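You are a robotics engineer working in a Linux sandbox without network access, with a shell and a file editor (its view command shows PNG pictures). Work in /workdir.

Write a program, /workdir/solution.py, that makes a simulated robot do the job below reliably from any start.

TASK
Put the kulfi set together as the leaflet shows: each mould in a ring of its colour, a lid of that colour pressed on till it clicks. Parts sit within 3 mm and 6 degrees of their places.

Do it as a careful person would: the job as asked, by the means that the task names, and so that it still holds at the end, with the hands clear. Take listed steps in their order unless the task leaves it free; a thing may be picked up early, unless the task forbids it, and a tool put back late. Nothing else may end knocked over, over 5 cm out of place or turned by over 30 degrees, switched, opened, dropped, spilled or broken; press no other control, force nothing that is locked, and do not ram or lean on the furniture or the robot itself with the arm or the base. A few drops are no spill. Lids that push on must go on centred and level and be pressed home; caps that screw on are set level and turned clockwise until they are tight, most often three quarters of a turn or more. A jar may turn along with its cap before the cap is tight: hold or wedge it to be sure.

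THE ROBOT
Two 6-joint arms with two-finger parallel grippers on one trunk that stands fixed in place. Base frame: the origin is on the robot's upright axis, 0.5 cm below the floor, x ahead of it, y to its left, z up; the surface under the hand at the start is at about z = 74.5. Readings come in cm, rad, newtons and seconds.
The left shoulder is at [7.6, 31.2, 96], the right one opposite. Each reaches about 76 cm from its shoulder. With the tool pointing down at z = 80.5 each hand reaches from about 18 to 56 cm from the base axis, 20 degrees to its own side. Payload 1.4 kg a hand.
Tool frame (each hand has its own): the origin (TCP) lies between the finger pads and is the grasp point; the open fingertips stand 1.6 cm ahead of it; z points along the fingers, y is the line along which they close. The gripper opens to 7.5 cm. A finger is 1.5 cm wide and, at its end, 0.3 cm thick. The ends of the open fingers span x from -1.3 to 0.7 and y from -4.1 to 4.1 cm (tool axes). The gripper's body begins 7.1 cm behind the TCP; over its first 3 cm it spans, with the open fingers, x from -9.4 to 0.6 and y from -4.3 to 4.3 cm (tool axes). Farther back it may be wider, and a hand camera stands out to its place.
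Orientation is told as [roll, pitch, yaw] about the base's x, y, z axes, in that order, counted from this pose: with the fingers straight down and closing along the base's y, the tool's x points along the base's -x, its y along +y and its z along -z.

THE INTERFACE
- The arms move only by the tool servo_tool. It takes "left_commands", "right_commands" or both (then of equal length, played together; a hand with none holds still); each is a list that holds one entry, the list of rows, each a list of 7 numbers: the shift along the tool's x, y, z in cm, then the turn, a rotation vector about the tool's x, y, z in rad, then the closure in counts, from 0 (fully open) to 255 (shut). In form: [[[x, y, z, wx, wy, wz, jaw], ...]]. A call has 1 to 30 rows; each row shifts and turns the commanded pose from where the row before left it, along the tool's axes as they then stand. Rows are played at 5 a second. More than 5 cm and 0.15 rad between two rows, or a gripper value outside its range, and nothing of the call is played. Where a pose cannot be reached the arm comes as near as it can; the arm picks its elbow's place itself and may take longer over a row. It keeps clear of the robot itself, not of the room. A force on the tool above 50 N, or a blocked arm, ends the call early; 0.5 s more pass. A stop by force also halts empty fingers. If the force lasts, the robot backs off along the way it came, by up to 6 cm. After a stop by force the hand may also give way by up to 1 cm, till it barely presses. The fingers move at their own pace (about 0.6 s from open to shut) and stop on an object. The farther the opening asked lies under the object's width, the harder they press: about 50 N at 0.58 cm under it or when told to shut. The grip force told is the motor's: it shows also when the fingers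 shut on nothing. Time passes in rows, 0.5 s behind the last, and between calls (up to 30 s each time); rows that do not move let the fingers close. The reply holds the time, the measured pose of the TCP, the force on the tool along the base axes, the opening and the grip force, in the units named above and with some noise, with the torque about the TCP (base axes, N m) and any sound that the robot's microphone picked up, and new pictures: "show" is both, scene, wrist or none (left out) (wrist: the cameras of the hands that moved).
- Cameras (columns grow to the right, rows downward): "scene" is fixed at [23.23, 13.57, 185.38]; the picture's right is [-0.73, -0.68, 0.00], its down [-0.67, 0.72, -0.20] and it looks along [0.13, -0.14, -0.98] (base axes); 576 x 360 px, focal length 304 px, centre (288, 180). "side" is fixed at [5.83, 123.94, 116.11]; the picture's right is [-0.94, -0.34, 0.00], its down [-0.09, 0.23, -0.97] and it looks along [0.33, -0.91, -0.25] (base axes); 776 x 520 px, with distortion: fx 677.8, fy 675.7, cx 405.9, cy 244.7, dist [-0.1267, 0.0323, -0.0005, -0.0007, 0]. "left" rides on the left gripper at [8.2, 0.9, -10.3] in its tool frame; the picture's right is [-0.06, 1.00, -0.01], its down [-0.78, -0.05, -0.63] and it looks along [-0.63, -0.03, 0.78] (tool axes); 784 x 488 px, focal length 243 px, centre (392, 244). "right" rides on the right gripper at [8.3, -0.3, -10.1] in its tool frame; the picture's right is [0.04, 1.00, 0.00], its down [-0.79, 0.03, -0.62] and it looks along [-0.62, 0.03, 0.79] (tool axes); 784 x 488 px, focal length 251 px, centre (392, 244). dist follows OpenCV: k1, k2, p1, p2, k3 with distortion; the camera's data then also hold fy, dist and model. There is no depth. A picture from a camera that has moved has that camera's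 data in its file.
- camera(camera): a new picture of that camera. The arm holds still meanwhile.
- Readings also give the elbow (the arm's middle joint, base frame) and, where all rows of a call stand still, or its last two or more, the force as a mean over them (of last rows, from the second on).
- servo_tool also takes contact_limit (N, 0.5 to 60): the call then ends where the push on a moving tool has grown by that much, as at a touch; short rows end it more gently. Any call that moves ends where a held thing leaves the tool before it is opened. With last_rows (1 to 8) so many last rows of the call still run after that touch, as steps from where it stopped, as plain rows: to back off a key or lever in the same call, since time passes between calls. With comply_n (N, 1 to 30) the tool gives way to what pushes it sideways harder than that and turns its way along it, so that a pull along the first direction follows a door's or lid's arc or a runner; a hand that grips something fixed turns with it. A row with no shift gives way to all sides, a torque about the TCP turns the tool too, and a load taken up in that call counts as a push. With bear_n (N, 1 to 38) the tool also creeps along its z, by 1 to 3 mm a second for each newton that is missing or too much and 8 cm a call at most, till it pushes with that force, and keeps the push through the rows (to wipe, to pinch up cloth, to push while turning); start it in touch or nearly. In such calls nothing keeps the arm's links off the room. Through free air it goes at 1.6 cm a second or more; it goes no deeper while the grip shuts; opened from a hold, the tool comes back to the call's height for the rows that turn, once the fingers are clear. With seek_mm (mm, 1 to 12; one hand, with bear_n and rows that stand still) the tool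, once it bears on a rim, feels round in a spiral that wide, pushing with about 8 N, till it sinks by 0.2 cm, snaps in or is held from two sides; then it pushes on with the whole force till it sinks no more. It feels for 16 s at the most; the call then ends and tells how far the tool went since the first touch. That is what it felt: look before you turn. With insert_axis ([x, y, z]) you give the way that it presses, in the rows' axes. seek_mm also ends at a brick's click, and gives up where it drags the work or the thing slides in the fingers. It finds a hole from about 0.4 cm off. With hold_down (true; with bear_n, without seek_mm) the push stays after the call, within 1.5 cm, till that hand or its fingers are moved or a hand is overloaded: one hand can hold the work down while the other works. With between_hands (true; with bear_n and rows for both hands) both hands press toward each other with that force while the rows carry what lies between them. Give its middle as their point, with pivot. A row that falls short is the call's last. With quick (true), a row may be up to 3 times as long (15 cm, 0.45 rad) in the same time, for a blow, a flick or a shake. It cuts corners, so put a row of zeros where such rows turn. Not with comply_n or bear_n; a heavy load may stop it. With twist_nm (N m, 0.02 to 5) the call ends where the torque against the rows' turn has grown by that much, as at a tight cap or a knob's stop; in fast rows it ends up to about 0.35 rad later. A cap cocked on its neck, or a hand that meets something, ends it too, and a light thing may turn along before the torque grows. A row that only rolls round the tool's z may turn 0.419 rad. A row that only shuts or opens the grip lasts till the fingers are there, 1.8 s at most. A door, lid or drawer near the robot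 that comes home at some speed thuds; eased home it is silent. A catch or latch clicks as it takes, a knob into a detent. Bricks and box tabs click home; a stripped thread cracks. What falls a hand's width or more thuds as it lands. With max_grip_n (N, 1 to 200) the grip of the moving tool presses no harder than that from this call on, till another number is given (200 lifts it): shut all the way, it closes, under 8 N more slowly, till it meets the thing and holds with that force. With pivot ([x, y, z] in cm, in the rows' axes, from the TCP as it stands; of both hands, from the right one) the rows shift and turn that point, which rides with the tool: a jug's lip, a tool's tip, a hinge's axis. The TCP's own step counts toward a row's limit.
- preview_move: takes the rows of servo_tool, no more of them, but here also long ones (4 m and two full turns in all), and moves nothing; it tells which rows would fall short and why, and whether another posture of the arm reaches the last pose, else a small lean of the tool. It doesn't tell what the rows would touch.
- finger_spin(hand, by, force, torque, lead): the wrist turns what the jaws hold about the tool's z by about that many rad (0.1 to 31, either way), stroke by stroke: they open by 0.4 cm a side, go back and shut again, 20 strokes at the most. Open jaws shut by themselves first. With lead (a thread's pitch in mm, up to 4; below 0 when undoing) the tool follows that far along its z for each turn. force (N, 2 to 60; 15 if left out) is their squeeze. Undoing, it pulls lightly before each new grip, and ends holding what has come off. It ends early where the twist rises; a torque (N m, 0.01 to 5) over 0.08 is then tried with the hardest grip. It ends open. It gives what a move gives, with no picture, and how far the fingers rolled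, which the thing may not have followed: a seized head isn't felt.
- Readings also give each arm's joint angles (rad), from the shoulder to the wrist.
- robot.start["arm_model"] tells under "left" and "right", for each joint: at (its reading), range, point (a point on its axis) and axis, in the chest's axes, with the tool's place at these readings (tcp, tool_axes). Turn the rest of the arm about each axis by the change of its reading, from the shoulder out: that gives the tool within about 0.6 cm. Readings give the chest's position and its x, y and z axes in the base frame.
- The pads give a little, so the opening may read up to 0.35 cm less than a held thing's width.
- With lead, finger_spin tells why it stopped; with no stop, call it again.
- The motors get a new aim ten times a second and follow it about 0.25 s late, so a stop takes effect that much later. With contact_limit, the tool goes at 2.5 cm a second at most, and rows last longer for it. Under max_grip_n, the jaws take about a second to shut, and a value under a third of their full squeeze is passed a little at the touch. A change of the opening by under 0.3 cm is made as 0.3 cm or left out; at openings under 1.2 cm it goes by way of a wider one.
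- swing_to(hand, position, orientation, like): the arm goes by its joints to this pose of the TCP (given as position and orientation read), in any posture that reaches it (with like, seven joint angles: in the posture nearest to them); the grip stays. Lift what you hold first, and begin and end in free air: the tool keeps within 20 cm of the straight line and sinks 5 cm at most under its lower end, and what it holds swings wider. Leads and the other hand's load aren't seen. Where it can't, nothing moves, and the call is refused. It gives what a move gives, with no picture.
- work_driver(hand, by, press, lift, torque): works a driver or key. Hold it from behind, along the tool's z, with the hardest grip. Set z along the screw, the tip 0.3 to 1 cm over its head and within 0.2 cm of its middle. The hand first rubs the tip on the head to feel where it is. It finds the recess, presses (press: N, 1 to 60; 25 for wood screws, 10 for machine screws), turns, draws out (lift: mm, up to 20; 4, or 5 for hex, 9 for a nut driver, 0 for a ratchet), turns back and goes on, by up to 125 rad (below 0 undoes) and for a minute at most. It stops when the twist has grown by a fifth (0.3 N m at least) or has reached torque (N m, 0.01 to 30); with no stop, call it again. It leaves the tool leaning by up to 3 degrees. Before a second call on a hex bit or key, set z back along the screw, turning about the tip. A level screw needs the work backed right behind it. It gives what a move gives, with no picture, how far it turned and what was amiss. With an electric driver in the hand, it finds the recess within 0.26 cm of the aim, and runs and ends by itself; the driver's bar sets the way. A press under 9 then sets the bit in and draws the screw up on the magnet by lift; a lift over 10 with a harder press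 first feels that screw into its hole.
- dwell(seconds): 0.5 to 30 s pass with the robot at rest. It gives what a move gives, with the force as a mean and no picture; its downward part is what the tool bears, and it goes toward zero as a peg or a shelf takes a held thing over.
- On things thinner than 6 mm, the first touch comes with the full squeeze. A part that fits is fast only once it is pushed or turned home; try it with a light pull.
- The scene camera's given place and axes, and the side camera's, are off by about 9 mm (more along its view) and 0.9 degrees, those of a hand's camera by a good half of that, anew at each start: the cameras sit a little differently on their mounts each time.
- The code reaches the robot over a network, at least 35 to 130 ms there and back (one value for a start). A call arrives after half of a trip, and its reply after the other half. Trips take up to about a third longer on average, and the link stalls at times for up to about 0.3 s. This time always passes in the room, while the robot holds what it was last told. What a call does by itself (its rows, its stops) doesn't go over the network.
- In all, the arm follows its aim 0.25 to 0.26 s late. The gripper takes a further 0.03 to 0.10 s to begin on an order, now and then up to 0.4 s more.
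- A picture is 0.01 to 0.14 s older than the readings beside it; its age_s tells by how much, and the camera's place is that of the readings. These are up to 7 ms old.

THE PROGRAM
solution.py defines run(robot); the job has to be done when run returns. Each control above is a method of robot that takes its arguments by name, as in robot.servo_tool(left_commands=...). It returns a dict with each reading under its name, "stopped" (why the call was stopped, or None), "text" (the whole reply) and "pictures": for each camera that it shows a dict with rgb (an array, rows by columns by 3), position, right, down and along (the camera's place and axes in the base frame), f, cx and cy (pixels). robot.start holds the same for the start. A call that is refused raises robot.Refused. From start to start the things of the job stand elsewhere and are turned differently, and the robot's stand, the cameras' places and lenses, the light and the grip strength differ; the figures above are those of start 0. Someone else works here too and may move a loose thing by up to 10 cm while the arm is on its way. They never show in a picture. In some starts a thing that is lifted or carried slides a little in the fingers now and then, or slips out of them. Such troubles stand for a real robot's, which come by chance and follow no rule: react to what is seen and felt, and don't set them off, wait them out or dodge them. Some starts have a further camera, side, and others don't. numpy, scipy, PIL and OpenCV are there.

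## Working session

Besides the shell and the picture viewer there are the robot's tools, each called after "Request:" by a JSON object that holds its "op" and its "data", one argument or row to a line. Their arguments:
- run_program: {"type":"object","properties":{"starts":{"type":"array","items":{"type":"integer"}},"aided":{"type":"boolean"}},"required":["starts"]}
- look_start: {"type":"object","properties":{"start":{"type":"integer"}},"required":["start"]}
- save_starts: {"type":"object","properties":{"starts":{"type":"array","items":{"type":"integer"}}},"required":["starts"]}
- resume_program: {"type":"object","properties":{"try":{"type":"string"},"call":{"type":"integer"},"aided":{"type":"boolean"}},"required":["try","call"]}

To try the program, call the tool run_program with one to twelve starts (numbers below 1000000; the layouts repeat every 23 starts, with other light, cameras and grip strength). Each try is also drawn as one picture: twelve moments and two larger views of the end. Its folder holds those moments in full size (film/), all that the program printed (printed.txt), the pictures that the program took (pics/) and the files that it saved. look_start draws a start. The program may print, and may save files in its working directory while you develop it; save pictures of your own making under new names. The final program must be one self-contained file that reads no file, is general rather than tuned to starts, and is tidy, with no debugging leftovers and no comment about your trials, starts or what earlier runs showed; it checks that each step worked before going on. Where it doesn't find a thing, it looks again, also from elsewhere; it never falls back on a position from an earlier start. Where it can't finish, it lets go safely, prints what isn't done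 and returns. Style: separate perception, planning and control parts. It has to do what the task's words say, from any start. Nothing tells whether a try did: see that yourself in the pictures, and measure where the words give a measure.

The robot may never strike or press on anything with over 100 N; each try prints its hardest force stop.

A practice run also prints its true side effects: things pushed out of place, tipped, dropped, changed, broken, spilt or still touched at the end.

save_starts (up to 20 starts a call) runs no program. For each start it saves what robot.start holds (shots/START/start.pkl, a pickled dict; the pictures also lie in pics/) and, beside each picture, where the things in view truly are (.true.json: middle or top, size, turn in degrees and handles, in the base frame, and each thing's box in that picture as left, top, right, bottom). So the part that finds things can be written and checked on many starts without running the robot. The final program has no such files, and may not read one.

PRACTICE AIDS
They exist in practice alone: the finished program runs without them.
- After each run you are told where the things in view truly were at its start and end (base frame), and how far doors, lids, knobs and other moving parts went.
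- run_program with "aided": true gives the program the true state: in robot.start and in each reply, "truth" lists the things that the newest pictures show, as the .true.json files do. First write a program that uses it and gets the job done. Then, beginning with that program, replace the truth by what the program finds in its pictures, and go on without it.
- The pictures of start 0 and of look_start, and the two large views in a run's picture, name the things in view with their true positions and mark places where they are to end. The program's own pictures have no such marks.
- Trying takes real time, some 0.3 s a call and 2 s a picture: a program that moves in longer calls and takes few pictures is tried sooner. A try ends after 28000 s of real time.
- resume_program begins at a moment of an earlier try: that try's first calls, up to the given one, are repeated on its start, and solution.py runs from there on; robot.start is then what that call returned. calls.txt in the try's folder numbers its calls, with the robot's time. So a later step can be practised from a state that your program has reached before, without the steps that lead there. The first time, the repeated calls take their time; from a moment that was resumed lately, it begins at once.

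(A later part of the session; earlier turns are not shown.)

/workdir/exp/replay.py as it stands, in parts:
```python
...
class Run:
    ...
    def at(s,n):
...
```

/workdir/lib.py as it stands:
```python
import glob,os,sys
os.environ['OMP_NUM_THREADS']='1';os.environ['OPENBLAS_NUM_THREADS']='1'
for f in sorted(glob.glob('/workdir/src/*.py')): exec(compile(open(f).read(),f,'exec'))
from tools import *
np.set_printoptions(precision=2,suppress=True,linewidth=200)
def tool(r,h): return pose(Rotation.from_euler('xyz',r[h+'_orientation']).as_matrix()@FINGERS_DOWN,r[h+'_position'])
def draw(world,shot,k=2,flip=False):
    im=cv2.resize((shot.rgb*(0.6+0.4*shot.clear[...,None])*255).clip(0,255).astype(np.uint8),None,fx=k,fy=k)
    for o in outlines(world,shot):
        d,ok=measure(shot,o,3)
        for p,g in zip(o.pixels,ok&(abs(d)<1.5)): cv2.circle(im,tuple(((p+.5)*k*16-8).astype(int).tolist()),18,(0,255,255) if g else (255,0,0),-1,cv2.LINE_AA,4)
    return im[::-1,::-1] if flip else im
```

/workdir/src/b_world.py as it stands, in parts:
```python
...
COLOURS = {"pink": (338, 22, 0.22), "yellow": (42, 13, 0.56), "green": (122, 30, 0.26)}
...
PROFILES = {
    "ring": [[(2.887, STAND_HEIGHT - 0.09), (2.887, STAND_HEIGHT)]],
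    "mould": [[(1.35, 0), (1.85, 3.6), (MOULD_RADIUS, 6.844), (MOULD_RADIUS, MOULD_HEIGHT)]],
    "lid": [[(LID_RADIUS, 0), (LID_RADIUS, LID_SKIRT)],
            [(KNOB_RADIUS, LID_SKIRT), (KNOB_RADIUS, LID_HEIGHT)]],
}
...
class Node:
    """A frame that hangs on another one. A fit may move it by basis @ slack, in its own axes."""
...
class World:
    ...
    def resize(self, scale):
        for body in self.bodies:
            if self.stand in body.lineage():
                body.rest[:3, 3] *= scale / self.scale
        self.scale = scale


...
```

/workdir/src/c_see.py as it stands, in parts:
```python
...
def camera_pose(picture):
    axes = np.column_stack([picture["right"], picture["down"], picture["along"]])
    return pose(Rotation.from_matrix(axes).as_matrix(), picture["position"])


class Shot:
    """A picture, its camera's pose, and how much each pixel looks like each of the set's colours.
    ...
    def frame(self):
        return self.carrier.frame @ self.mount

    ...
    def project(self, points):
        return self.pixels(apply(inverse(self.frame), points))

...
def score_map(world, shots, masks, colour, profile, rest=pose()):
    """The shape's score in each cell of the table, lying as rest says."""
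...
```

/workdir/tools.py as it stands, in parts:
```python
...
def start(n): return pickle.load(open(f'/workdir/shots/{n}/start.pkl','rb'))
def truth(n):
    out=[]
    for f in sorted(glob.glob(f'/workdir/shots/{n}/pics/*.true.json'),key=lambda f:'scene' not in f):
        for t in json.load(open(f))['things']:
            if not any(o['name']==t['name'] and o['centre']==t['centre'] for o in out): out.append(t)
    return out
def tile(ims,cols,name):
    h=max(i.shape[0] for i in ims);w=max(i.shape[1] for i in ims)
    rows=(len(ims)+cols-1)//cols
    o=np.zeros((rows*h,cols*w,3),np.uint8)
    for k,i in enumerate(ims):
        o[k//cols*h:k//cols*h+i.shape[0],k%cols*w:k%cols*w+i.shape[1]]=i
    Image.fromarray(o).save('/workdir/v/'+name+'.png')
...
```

View /workdir/v/a.png

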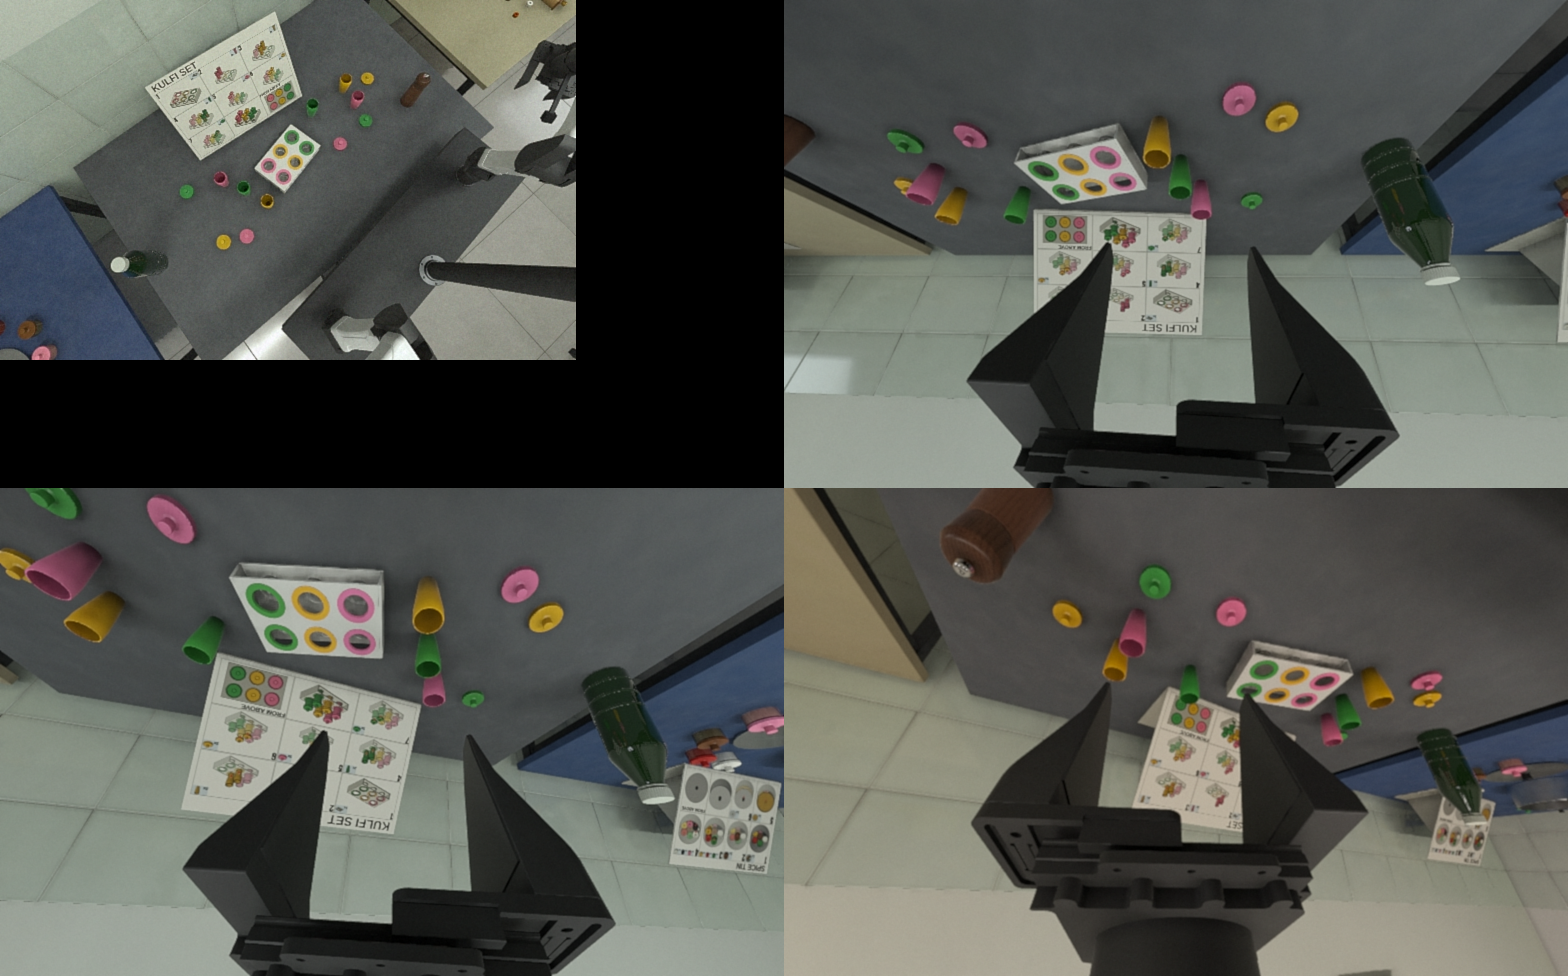

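```bash
cd /workdir/exp && cat > s1.py <<'E'
from replay import *
R=Run('020_start40');W,shots,_,tr=R.at(R.calls[0]);s=shots[0];print(s.focal,s.frame[:3,3])
crop=lambda a:cv2.resize(a[95:225,200:380],None,fx=4,fy=4,interpolation=cv2.INTER_NEAREST)
tile([crop((s.rgb*255).clip(0,255).astype(np.uint8)),crop((np.dstack([s.likeness[c] for c in('pink','green','yellow')])*255).astype(np.uint8))],2,'a')
for c in COLOURS: print(c,score_map(W,[s],[s.clear],c,np.array(PROFILES['ring'][0]))[60:90,120:165].max())
o=[]
for d in sorted(glob.glob('/workdir/shots/*/pics/000_scene.json')+glob.glob('/workdir/runs/0[12][09]*/pics/000_scene.json')):
    j=json.load(open(d));o.append((round(j['f']/np.linalg.norm(np.subtract(j['position'],[50,8,79])),2),d.split('/')[-3]))
print(sorted(o))
E
python s1.py
```

```text
317.8 [ 28.84  25.72 184.45]
pink 0.74187917
yellow 0.13340646
green 0.4491149
[(np.float64(2.36), '019_start47'), (np.float64(2.61), '28'), (np.float64(2.77), '0'), (np.float64(2.77), '010_start0'), (np.float64(2.84), '2'), (np.float64(2.92), '020_start40'), (np.float64(2.95), '020_start50'), (np.float64(3.05), '10'), (np.float64(3.07), '19'), (np.float64(3.15), '31'), (np.float64(3.25), '020_start39'), (np.float64(3.28), '29'), (np.float64(3.32), '17'), (np.float64(3.37), '23'), (np.float64(3.4), '20'), (np.float64(3.42), '020_start41'), (np.float64(3.43), '18'), (np.float64(3.44), '019_start56'), (np.float64(3.47), '020_start44'), (np.float64(3.51), '25'), (np.float64(3.54), '020_start38'), (np.float64(3.55), '16'), (np.float64(3.6), '21'), (np.float64(3.75), '020_start43'), (np.float64(3.8), '11'), (np.float64(3.84), '020_start37'), (np.float64(3.84), '24'), (np.float64(3.84), '7'), (np.float64(3.85), '14'), (np.float64(3.86), '020_start51'), (np.float64(3.87), '5'), (np.float64(3.89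), '12'), (np.float64(3.91), '15'), (np.float64(3.97), '6'), (np.float64(4.0), '3'), (np.float64(4.02), '27'), (np.float64(4.06), '020_start42'), (np.float64(4.07), '020_start49'), (np.float64(4.19), '26'), (np.float64(4.19), '30'), (np.float64(4.19), '9'), (np.float64(4.29), '8'), (np.float64(4.41), '019_start53'), (np.float64(4.41), '1'), (np.float64(4.43), '019_start46'), (np.float64(4.49), '020_start48'), (np.float64(4.49), '22'), (np.float64(4.61), '13'), (np.float64(4.64), '019_start57'), (np.float64(4.66), '4'), (np.float64(4.7), '019_start45')]
```

View /workdir/v/a.png

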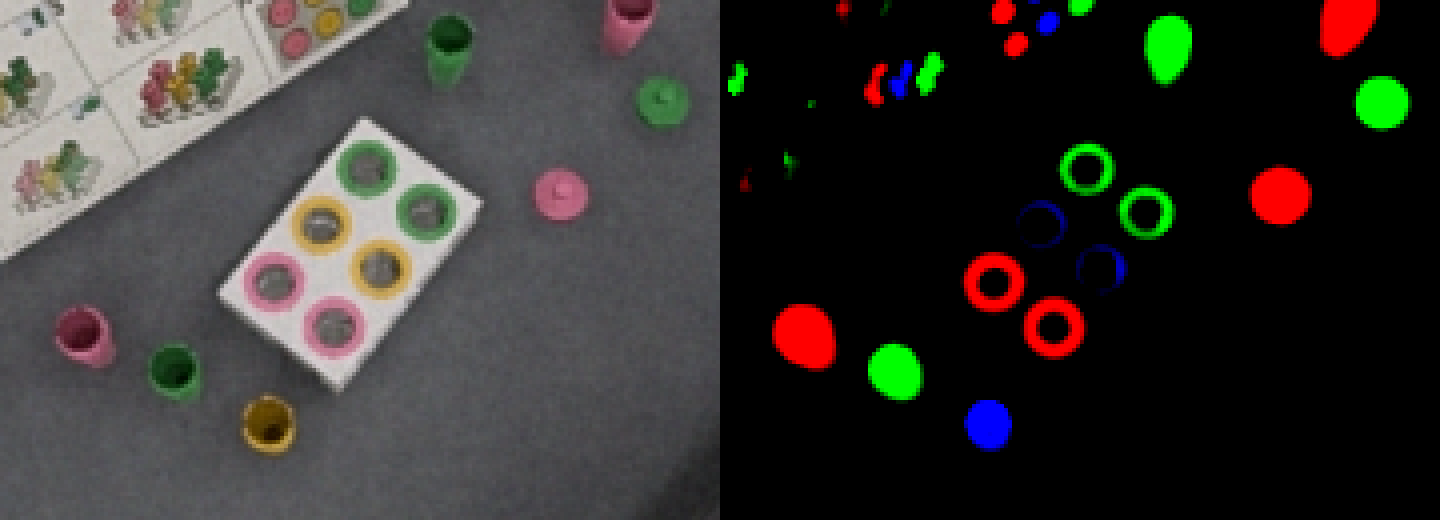

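Request:
{"op": "save_starts", "data": {
  "starts": [100,101,102,103,104,105,106,107,108,109,110,111,112,113,114,115,116,117,118,119]
}}

```text
shots/100: start.pkl, pics/000_scene.true.json, pics/000_right.true.json, pics/000_left.true.json, pics/000_side.true.json
shots/101: start.pkl, pics/000_scene.true.json, pics/000_right.true.json, pics/000_left.true.json, pics/000_side.true.json
shots/102: start.pkl, pics/000_scene.true.json, pics/000_right.true.json, pics/000_left.true.json, pics/000_side.true.json
shots/103: start.pkl, pics/000_scene.true.json, pics/000_right.true.json, pics/000_left.true.json, pics/000_side.true.json
shots/104: start.pkl, pics/000_scene.true.json, pics/000_right.true.json, pics/000_left.true.json, pics/000_side.true.json
shots/105: start.pkl, pics/000_scene.true.json, pics/000_right.true.json, pics/000_left.true.json, pics/000_side.true.json
shots/106: start.pkl, pics/000_scene.true.json, pics/000_right.true.json, pics/000_left.true.json, pics/000_side.true.json
shots/107: start.pkl, pics/000_scene.true.json, pics/000_right.true.json, pics/000_left.true.json, pics/000_side.true.json
shots/108: start.pkl, pics/000_scene.true.json, pics/000_right.true.json, pics/000_left.true.json, pics/000_side.true.json
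shots/109: start.pkl, pics/000_scene.true.json, pics/000_right.true.json, pics/000_left.true.json, pics/000_side.true.json
shots/110: start.pkl, pics/000_scene.true.json, pics/000_right.true.json, pics/000_left.true.json, pics/000_side.true.json
shots/111: start.pkl, pics/000_scene.true.json, pics/000_right.true.json, pics/000_left.true.json, pics/000_side.true.json
shots/112: start.pkl, pics/000_scene.true.json, pics/000_right.true.json, pics/000_left.true.json, pics/000_side.true.json
shots/113: start.pkl, pics/000_scene.true.json, pics/000_right.true.json, pics/000_left.true.json, pics/000_side.true.json
shots/114: start.pkl, pics/000_scene.true.json, pics/000_right.true.json, pics/000_left.true.json, pics/000_side.true.json
shots/115: start.pkl, pics/000_scene.true.json, pics/000_right.true.json, pics/000_left.true.json, pics/000_side.true.json
shots/116: start.pkl, pics/000_scene.true.json, pics/000_right.true.json, pics/000_left.true.json, pics/000_side.true.json
shots/117: start.pkl, pics/000_scene.true.json, pics/000_right.true.json, pics/000_left.true.json, pics/000_side.true.json
shots/118: start.pkl, pics/000_scene.true.json, pics/000_right.true.json, pics/000_left.true.json, pics/000_side.true.json
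shots/119: start.pkl, pics/000_scene.true.json, pics/000_right.true.json, pics/000_left.true.json, pics/000_side.true.json
```

Request:
{"op": "save_starts", "data": {
  "starts": [120,121,122,123,124,125,126,127,128,129,130,131,132,133,134,135,136,137,138,139]
}}

```text
shots/120: start.pkl, pics/000_scene.true.json, pics/000_right.true.json, pics/000_left.true.json, pics/000_side.true.json
shots/121: start.pkl, pics/000_scene.true.json, pics/000_right.true.json, pics/000_left.true.json, pics/000_side.true.json
shots/122: start.pkl, pics/000_scene.true.json, pics/000_right.true.json, pics/000_left.true.json, pics/000_side.true.json
shots/123: start.pkl, pics/000_scene.true.json, pics/000_right.true.json, pics/000_left.true.json, pics/000_side.true.json
shots/124: start.pkl, pics/000_scene.true.json, pics/000_right.true.json, pics/000_left.true.json, pics/000_side.true.json
shots/125: start.pkl, pics/000_scene.true.json, pics/000_right.true.json, pics/000_left.true.json, pics/000_side.true.json
shots/126: start.pkl, pics/000_scene.true.json, pics/000_right.true.json, pics/000_left.true.json, pics/000_side.true.json
shots/127: start.pkl, pics/000_scene.true.json, pics/000_right.true.json, pics/000_left.true.json, pics/000_side.true.json
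shots/128: start.pkl, pics/000_scene.true.json, pics/000_right.true.json, pics/000_left.true.json, pics/000_side.true.json
shots/129: start.pkl, pics/000_scene.true.json, pics/000_right.true.json, pics/000_left.true.json, pics/000_side.true.json
shots/130: start.pkl, pics/000_scene.true.json, pics/000_right.true.json, pics/000_left.true.json, pics/000_side.true.json
shots/131: start.pkl, pics/000_scene.true.json, pics/000_right.true.json, pics/000_left.true.json, pics/000_side.true.json
shots/132: start.pkl, pics/000_scene.true.json, pics/000_right.true.json, pics/000_left.true.json, pics/000_side.true.json
shots/133: start.pkl, pics/000_scene.true.json, pics/000_right.true.json, pics/000_left.true.json, pics/000_side.true.json
shots/134: start.pkl, pics/000_scene.true.json, pics/000_right.true.json, pics/000_left.true.json, pics/000_side.true.json
shots/135: start.pkl, pics/000_scene.true.json, pics/000_right.true.json, pics/000_left.true.json, pics/000_side.true.json
shots/136: start.pkl, pics/000_scene.true.json, pics/000_right.true.json, pics/000_left.true.json, pics/000_side.true.json
shots/137: start.pkl, pics/000_scene.true.json, pics/000_right.true.json, pics/000_left.true.json, pics/000_side.true.json
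shots/138: start.pkl, pics/000_scene.true.json, pics/000_right.true.json, pics/000_left.true.json, pics/000_side.true.json
shots/139: start.pkl, pics/000_scene.true.json, pics/000_right.true.json, pics/000_left.true.json, pics/000_side.true.json
```

Request:
{"op": "save_starts", "data": {
  "starts": [140,141,142,143,144,145,146,147,148,149,150,151,152,153,154,155,156,157,158,159]
}}

```text
shots/140: start.pkl, pics/000_scene.true.json, pics/000_right.true.json, pics/000_left.true.json, pics/000_side.true.json
shots/141: start.pkl, pics/000_scene.true.json, pics/000_right.true.json, pics/000_left.true.json, pics/000_side.true.json
shots/142: start.pkl, pics/000_scene.true.json, pics/000_right.true.json, pics/000_left.true.json, pics/000_side.true.json
shots/143: start.pkl, pics/000_scene.true.json, pics/000_right.true.json, pics/000_left.true.json, pics/000_side.true.json
shots/144: start.pkl, pics/000_scene.true.json, pics/000_right.true.json, pics/000_left.true.json, pics/000_side.true.json
shots/145: start.pkl, pics/000_scene.true.json, pics/000_right.true.json, pics/000_left.true.json, pics/000_side.true.json
shots/146: start.pkl, pics/000_scene.true.json, pics/000_right.true.json, pics/000_left.true.json, pics/000_side.true.json
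shots/147: start.pkl, pics/000_scene.true.json, pics/000_right.true.json, pics/000_left.true.json, pics/000_side.true.json
shots/148: start.pkl, pics/000_scene.true.json, pics/000_right.true.json, pics/000_left.true.json, pics/000_side.true.json
shots/149: start.pkl, pics/000_scene.true.json, pics/000_right.true.json, pics/000_left.true.json, pics/000_side.true.json
shots/150: start.pkl, pics/000_scene.true.json, pics/000_right.true.json, pics/000_left.true.json, pics/000_side.true.json
shots/151: start.pkl, pics/000_scene.true.json, pics/000_right.true.json, pics/000_left.true.json, pics/000_side.true.json
shots/152: start.pkl, pics/000_scene.true.json, pics/000_right.true.json, pics/000_left.true.json, pics/000_side.true.json
shots/153: start.pkl, pics/000_scene.true.json, pics/000_right.true.json, pics/000_left.true.json, pics/000_side.true.json
shots/154: start.pkl, pics/000_scene.true.json, pics/000_right.true.json, pics/000_left.true.json, pics/000_side.true.json
shots/155: start.pkl, pics/000_scene.true.json, pics/000_right.true.json, pics/000_left.true.json, pics/000_side.true.json
shots/156: start.pkl, pics/000_scene.true.json, pics/000_right.true.json, pics/000_left.true.json, pics/000_side.true.json
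shots/157: start.pkl, pics/000_scene.true.json, pics/000_right.true.json, pics/000_left.true.json, pics/000_side.true.json
shots/158: start.pkl, pics/000_scene.true.json, pics/000_right.true.json, pics/000_left.true.json, pics/000_side.true.json
shots/159: start.pkl, pics/000_scene.true.json, pics/000_right.true.json, pics/000_left.true.json, pics/000_side.true.json
```

Request:
{"op": "save_starts", "data": {
  "starts": [160,161,162,163,164,165,166,167,168,169,170,171,172,173,174,175,176,177,178,179]
}}

```text
shots/160: start.pkl, pics/000_scene.true.json, pics/000_right.true.json, pics/000_left.true.json, pics/000_side.true.json
shots/161: start.pkl, pics/000_scene.true.json, pics/000_right.true.json, pics/000_left.true.json, pics/000_side.true.json
shots/162: start.pkl, pics/000_scene.true.json, pics/000_right.true.json, pics/000_left.true.json, pics/000_side.true.json
shots/163: start.pkl, pics/000_scene.true.json, pics/000_right.true.json, pics/000_left.true.json, pics/000_side.true.json
shots/164: start.pkl, pics/000_scene.true.json, pics/000_right.true.json, pics/000_left.true.json, pics/000_side.true.json
shots/165: start.pkl, pics/000_scene.true.json, pics/000_right.true.json, pics/000_left.true.json, pics/000_side.true.json
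shots/166: start.pkl, pics/000_scene.true.json, pics/000_right.true.json, pics/000_left.true.json, pics/000_side.true.json
shots/167: start.pkl, pics/000_scene.true.json, pics/000_right.true.json, pics/000_left.true.json, pics/000_side.true.json
shots/168: start.pkl, pics/000_scene.true.json, pics/000_right.true.json, pics/000_left.true.json, pics/000_side.true.json
shots/169: start.pkl, pics/000_scene.true.json, pics/000_right.true.json, pics/000_left.true.json, pics/000_side.true.json
shots/170: start.pkl, pics/000_scene.true.json, pics/000_right.true.json, pics/000_left.true.json, pics/000_side.true.json
shots/171: start.pkl, pics/000_scene.true.json, pics/000_right.true.json, pics/000_left.true.json, pics/000_side.true.json
shots/172: start.pkl, pics/000_scene.true.json, pics/000_right.true.json, pics/000_left.true.json, pics/000_side.true.json
shots/173: start.pkl, pics/000_scene.true.json, pics/000_right.true.json, pics/000_left.true.json, pics/000_side.true.json
shots/174: start.pkl, pics/000_scene.true.json, pics/000_right.true.json, pics/000_left.true.json, pics/000_side.true.json
shots/175: start.pkl, pics/000_scene.true.json, pics/000_right.true.json, pics/000_left.true.json, pics/000_side.true.json
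shots/176: start.pkl, pics/000_scene.true.json, pics/000_right.true.json, pics/000_left.true.json, pics/000_side.true.json
shots/177: start.pkl, pics/000_scene.true.json, pics/000_right.true.json, pics/000_left.true.json, pics/000_side.true.json
shots/178: start.pkl, pics/000_scene.true.json, pics/000_right.true.json, pics/000_left.true.json, pics/000_side.true.json
shots/179: start.pkl, pics/000_scene.true.json, pics/000_right.true.json, pics/000_left.true.json, pics/000_side.true.json
```

```bash
cd /workdir/exp && python -c "
import json;t=json.load(open('../shots/100/pics/000_scene.true.json'))['things'];print(t[0],t[1])"
cat > s2.py <<'E'
from replay import *
# colour statistics of lids, moulds, rings in all saved starts
rows=[]
for n in sorted(int(d.split('/')[-1]) for d in glob.glob('/workdir/shots/*')):
    S=start(n);T=truth(n)
    for cam in('scene','left','right'):
        p=S['pictures'][cam];s=Shot(p,Node(camera_pose(p)));hsv=cv2.cvtColor(cv2.GaussianBlur(s.rgb,(0,0),.7),cv2.COLOR_RGB2HSV)
        for t in json.load(open(f'/workdir/shots/{n}/pics/000_{cam}.true.json'))['things']:
            if t['name'] not in('kulfi mould','mould lid','kulfi stand'): continue
            l,u,r,b=np.clip(np.round(t['box']).astype(int),0,999);P=hsv[u:b,l:r].reshape(-1,3);N=len(P)
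            if N<50: continue
            for c,(m,_,_) in COLOURS.items():
                d=(P[:,0]-m+180)%360-180;k=(abs(d)<(45 if c=='green' else 30))&(P[:,1]>.2)&(P[:,2]>.1)
                if t['name']=='kulfi stand':
                    if k.sum()>.04*N: rows.append((n,cam,'ring',c,m+np.median(d[k]),np.percentile(P[k,1],75),np.median(P[k,2])))
                elif k.sum()>.3*N: rows.append((n,cam,t['name'].split()[1],c,m+np.median(d[k]),np.median(P[k,1]),np.median(P[k,2])))
pickle.dump(rows,open('/tmp/col.pkl','wb'))
for c in COLOURS:
  for kind in('ring','lid','mould'):
    for cams in(['scene'],['left','right']):
        r=[x for x in rows if x[1] in cams and x[2]==kind and x[3]==c];A=np.array([x[4:] for x in r])
        print(c,kind,cams[0],len(A),'h',np.percentile(A[:,0],[0,1,50,99,100]).round(),'s',np.percentile(A[:,1],[0,1,5,50,100]),'v',np.percentile(A[:,2],[0,50,100]),r[A[:,1].argmin()][:2])
E
python s2.py
```

```text
{'name': 'kulfi stand', 'centre': [50.6, 6.4, 75.9], 'size': [20.9, 13.3, 4.3], 'yaw': -54.0, 'tilt': 0, 'foot_top_z': [73.8, 78.1], 'box': [259, 186, 327, 241]} {'name': 'kulfi mould', 'centre': [59.1, -15.4, 78.0], 'size': [4.2, 4.2, 8.4], 'yaw': 68.0, 'tilt': 0, 'foot_top_z': [73.8, 82.2], 'box': [234, 167, 247, 180]}Traceback (most recent call last):
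  File "/workdir/exp/s2.py", line 10, in <module>
    l,u,r,b=np.clip(np.round(t['box']).astype(int),0,999);P=hsv[u:b,l:r].reshape(-1,3);N=len(P)
                             ~^^^^^^^
KeyError: 'box'
```

```bash
cd /workdir/exp && sed -i "s/if t\['name'\] not in('kulfi mould','mould lid','kulfi stand'): continue/if 'box' not in t or t['name'] not in('kulfi mould','mould lid','kulfi stand'): continue/" s2.py && python s2.py
```

```text
pink ring scene 109 h [332. 333. 342. 350. 351.] s [0.32 0.33 0.36 0.4  0.45] v [0.55 0.72 0.93] (125, 'scene')
pink ring left 197 h [330. 331. 341. 349. 350.] s [0.38 0.39 0.41 0.45 0.53] v [0.44 0.69 0.97] (178, 'left')
pink lid scene 218 h [331. 331. 340. 347. 349.] s [0.37 0.39 0.41 0.45 0.52] v [0.47 0.68 0.93] (137, 'scene')
pink lid left 392 h [329. 330. 340. 348. 351.] s [0.35 0.37 0.41 0.46 0.6 ] v [0.27 0.63 0.88] (178, 'left')
pink mould scene 221 h [332. 333. 342. 350. 352.] s [0.39 0.42 0.44 0.48 0.65] v [0.26 0.4  0.55] (166, 'scene')
pink mould left 353 h [330. 332. 341. 350. 351.] s [0.3  0.36 0.44 0.49 0.56] v [0.18 0.46 0.71] (11, 'right')
yellow ring scene 107 h [38. 38. 42. 47. 49.] s [0.45 0.46 0.52 0.65 0.76] v [0.55 0.73 0.95] (176, 'scene')
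yellow ring left 212 h [37. 37. 42. 47. 49.] s [0.36 0.38 0.6  0.73 0.97] v [0.16 0.7  0.96] (176, 'right')
yellow lid scene 221 h [33. 38. 43. 47. 48.] s [0.39 0.52 0.62 0.78 0.91] v [0.44 0.67 0.95] (176, 'scene')
yellow lid left 388 h [34. 35. 43. 48. 51.] s [0.3  0.32 0.61 0.79 0.98] v [0.28 0.61 0.89] (143, 'right')
yellow mould scene 230 h [30. 33. 40. 44. 52.] s [0.36 0.38 0.6  0.76 0.9 ] v [0.23 0.4  0.75] (141, 'scene')
yellow mould left 421 h [34. 36. 42. 47. 48.] s [0.29 0.31 0.38 0.84 0.98] v [0.18 0.46 0.89] (163, 'left')
green ring scene 107 h [108. 109. 117. 124. 127.] s [0.32 0.33 0.36 0.44 0.54] v [0.4  0.52 0.68] (125, 'scene')
green ring left 192 h [109. 110. 118. 128. 128.] s [0.38 0.4  0.43 0.49 0.63] v [0.29 0.5  0.69] (172, 'left')
green lid scene 219 h [114. 115. 120. 128. 128.] s [0.32 0.39 0.42 0.51 0.61] v [0.26 0.47 0.65] (110, 'scene')
green lid left 382 h [102. 112. 121. 128. 130.] s [0.34 0.4  0.43 0.51 0.78] v [0.15 0.44 0.67] (146, 'left')
green mould scene 223 h [109. 111. 120. 128. 129.] s [0.35 0.42 0.47 0.53 0.67] v [0.17 0.28 0.42] (151, 'scene')
green mould left 344 h [100. 112. 120. 128. 131.] s [0.27 0.41 0.49 0.55 0.68] v [0.12 0.33 0.55] (11, 'left')
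```

```bash
cd /workdir/exp && cat > s3.py <<'E'
from replay import *
ims=[]
for a in sys.argv[1:]:
    n,cam=int(a[:-1]),{'s':'scene','l':'left','r':'right'}[a[-1]];p=start(n)['pictures'][cam];s=Shot(p,Node(camera_pose(p)))
    px=s.project(np.array([t['centre'] for t in truth(n) if 'ul' in t['name']]));px=px[(abs(px-s.centre)<s.centre+20).all(1)]
    l,u=np.maximum(px.min(0)-25,0).astype(int);r,b=(px.max(0)+25).astype(int);k=min(400/(r-l),280/(b-u))
    crop=lambda a:cv2.resize(a[u:b,l:r],None,fx=k,fy=k)
    A=crop((s.rgb*255).clip(0,255).astype(np.uint8));cv2.putText(A,a,(3,14),0,.5,(255,255,255))
    ims+=[A,crop((np.dstack([s.likeness[c] for c in('pink','green','yellow')])*255).astype(np.uint8))]
tile(ims,4,'a')
E
python s3.py 176s 176r 143r 141s 163l 125s 178l 146l; python - <<'E'
import pickle,numpy as np,collections
r=pickle.load(open('/tmp/col.pkl','rb'));d=collections.defaultdict(list)
for x in r:
    if x[3]=='yellow' and x[2]!='ring': d[x[:2]].append(x[5])
print([(k,round(float(max(v)),2),len(v)) for k,v in sorted(d.items(),key=lambda kv:max(kv[1]))[:16]])
E
```

```text
[((150, 'scene'), 0.66, 4), ((137, 'scene'), 0.66, 4), ((151, 'scene'), 0.66, 4), ((100, 'scene'), 0.68, 4), ((139, 'scene'), 0.69, 4), ((131, 'scene'), 0.69, 4), ((110, 'scene'), 0.71, 4), ((153, 'left'), 0.71, 4), ((167, 'scene'), 0.72, 4), ((158, 'scene'), 0.72, 4), ((157, 'scene'), 0.72, 4), ((23, 'scene'), 0.73, 4), ((125, 'scene'), 0.73, 4), ((130, 'left'), 0.73, 4), ((115, 'scene'), 0.73, 4), ((10, 'scene'), 0.73, 4)]
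```

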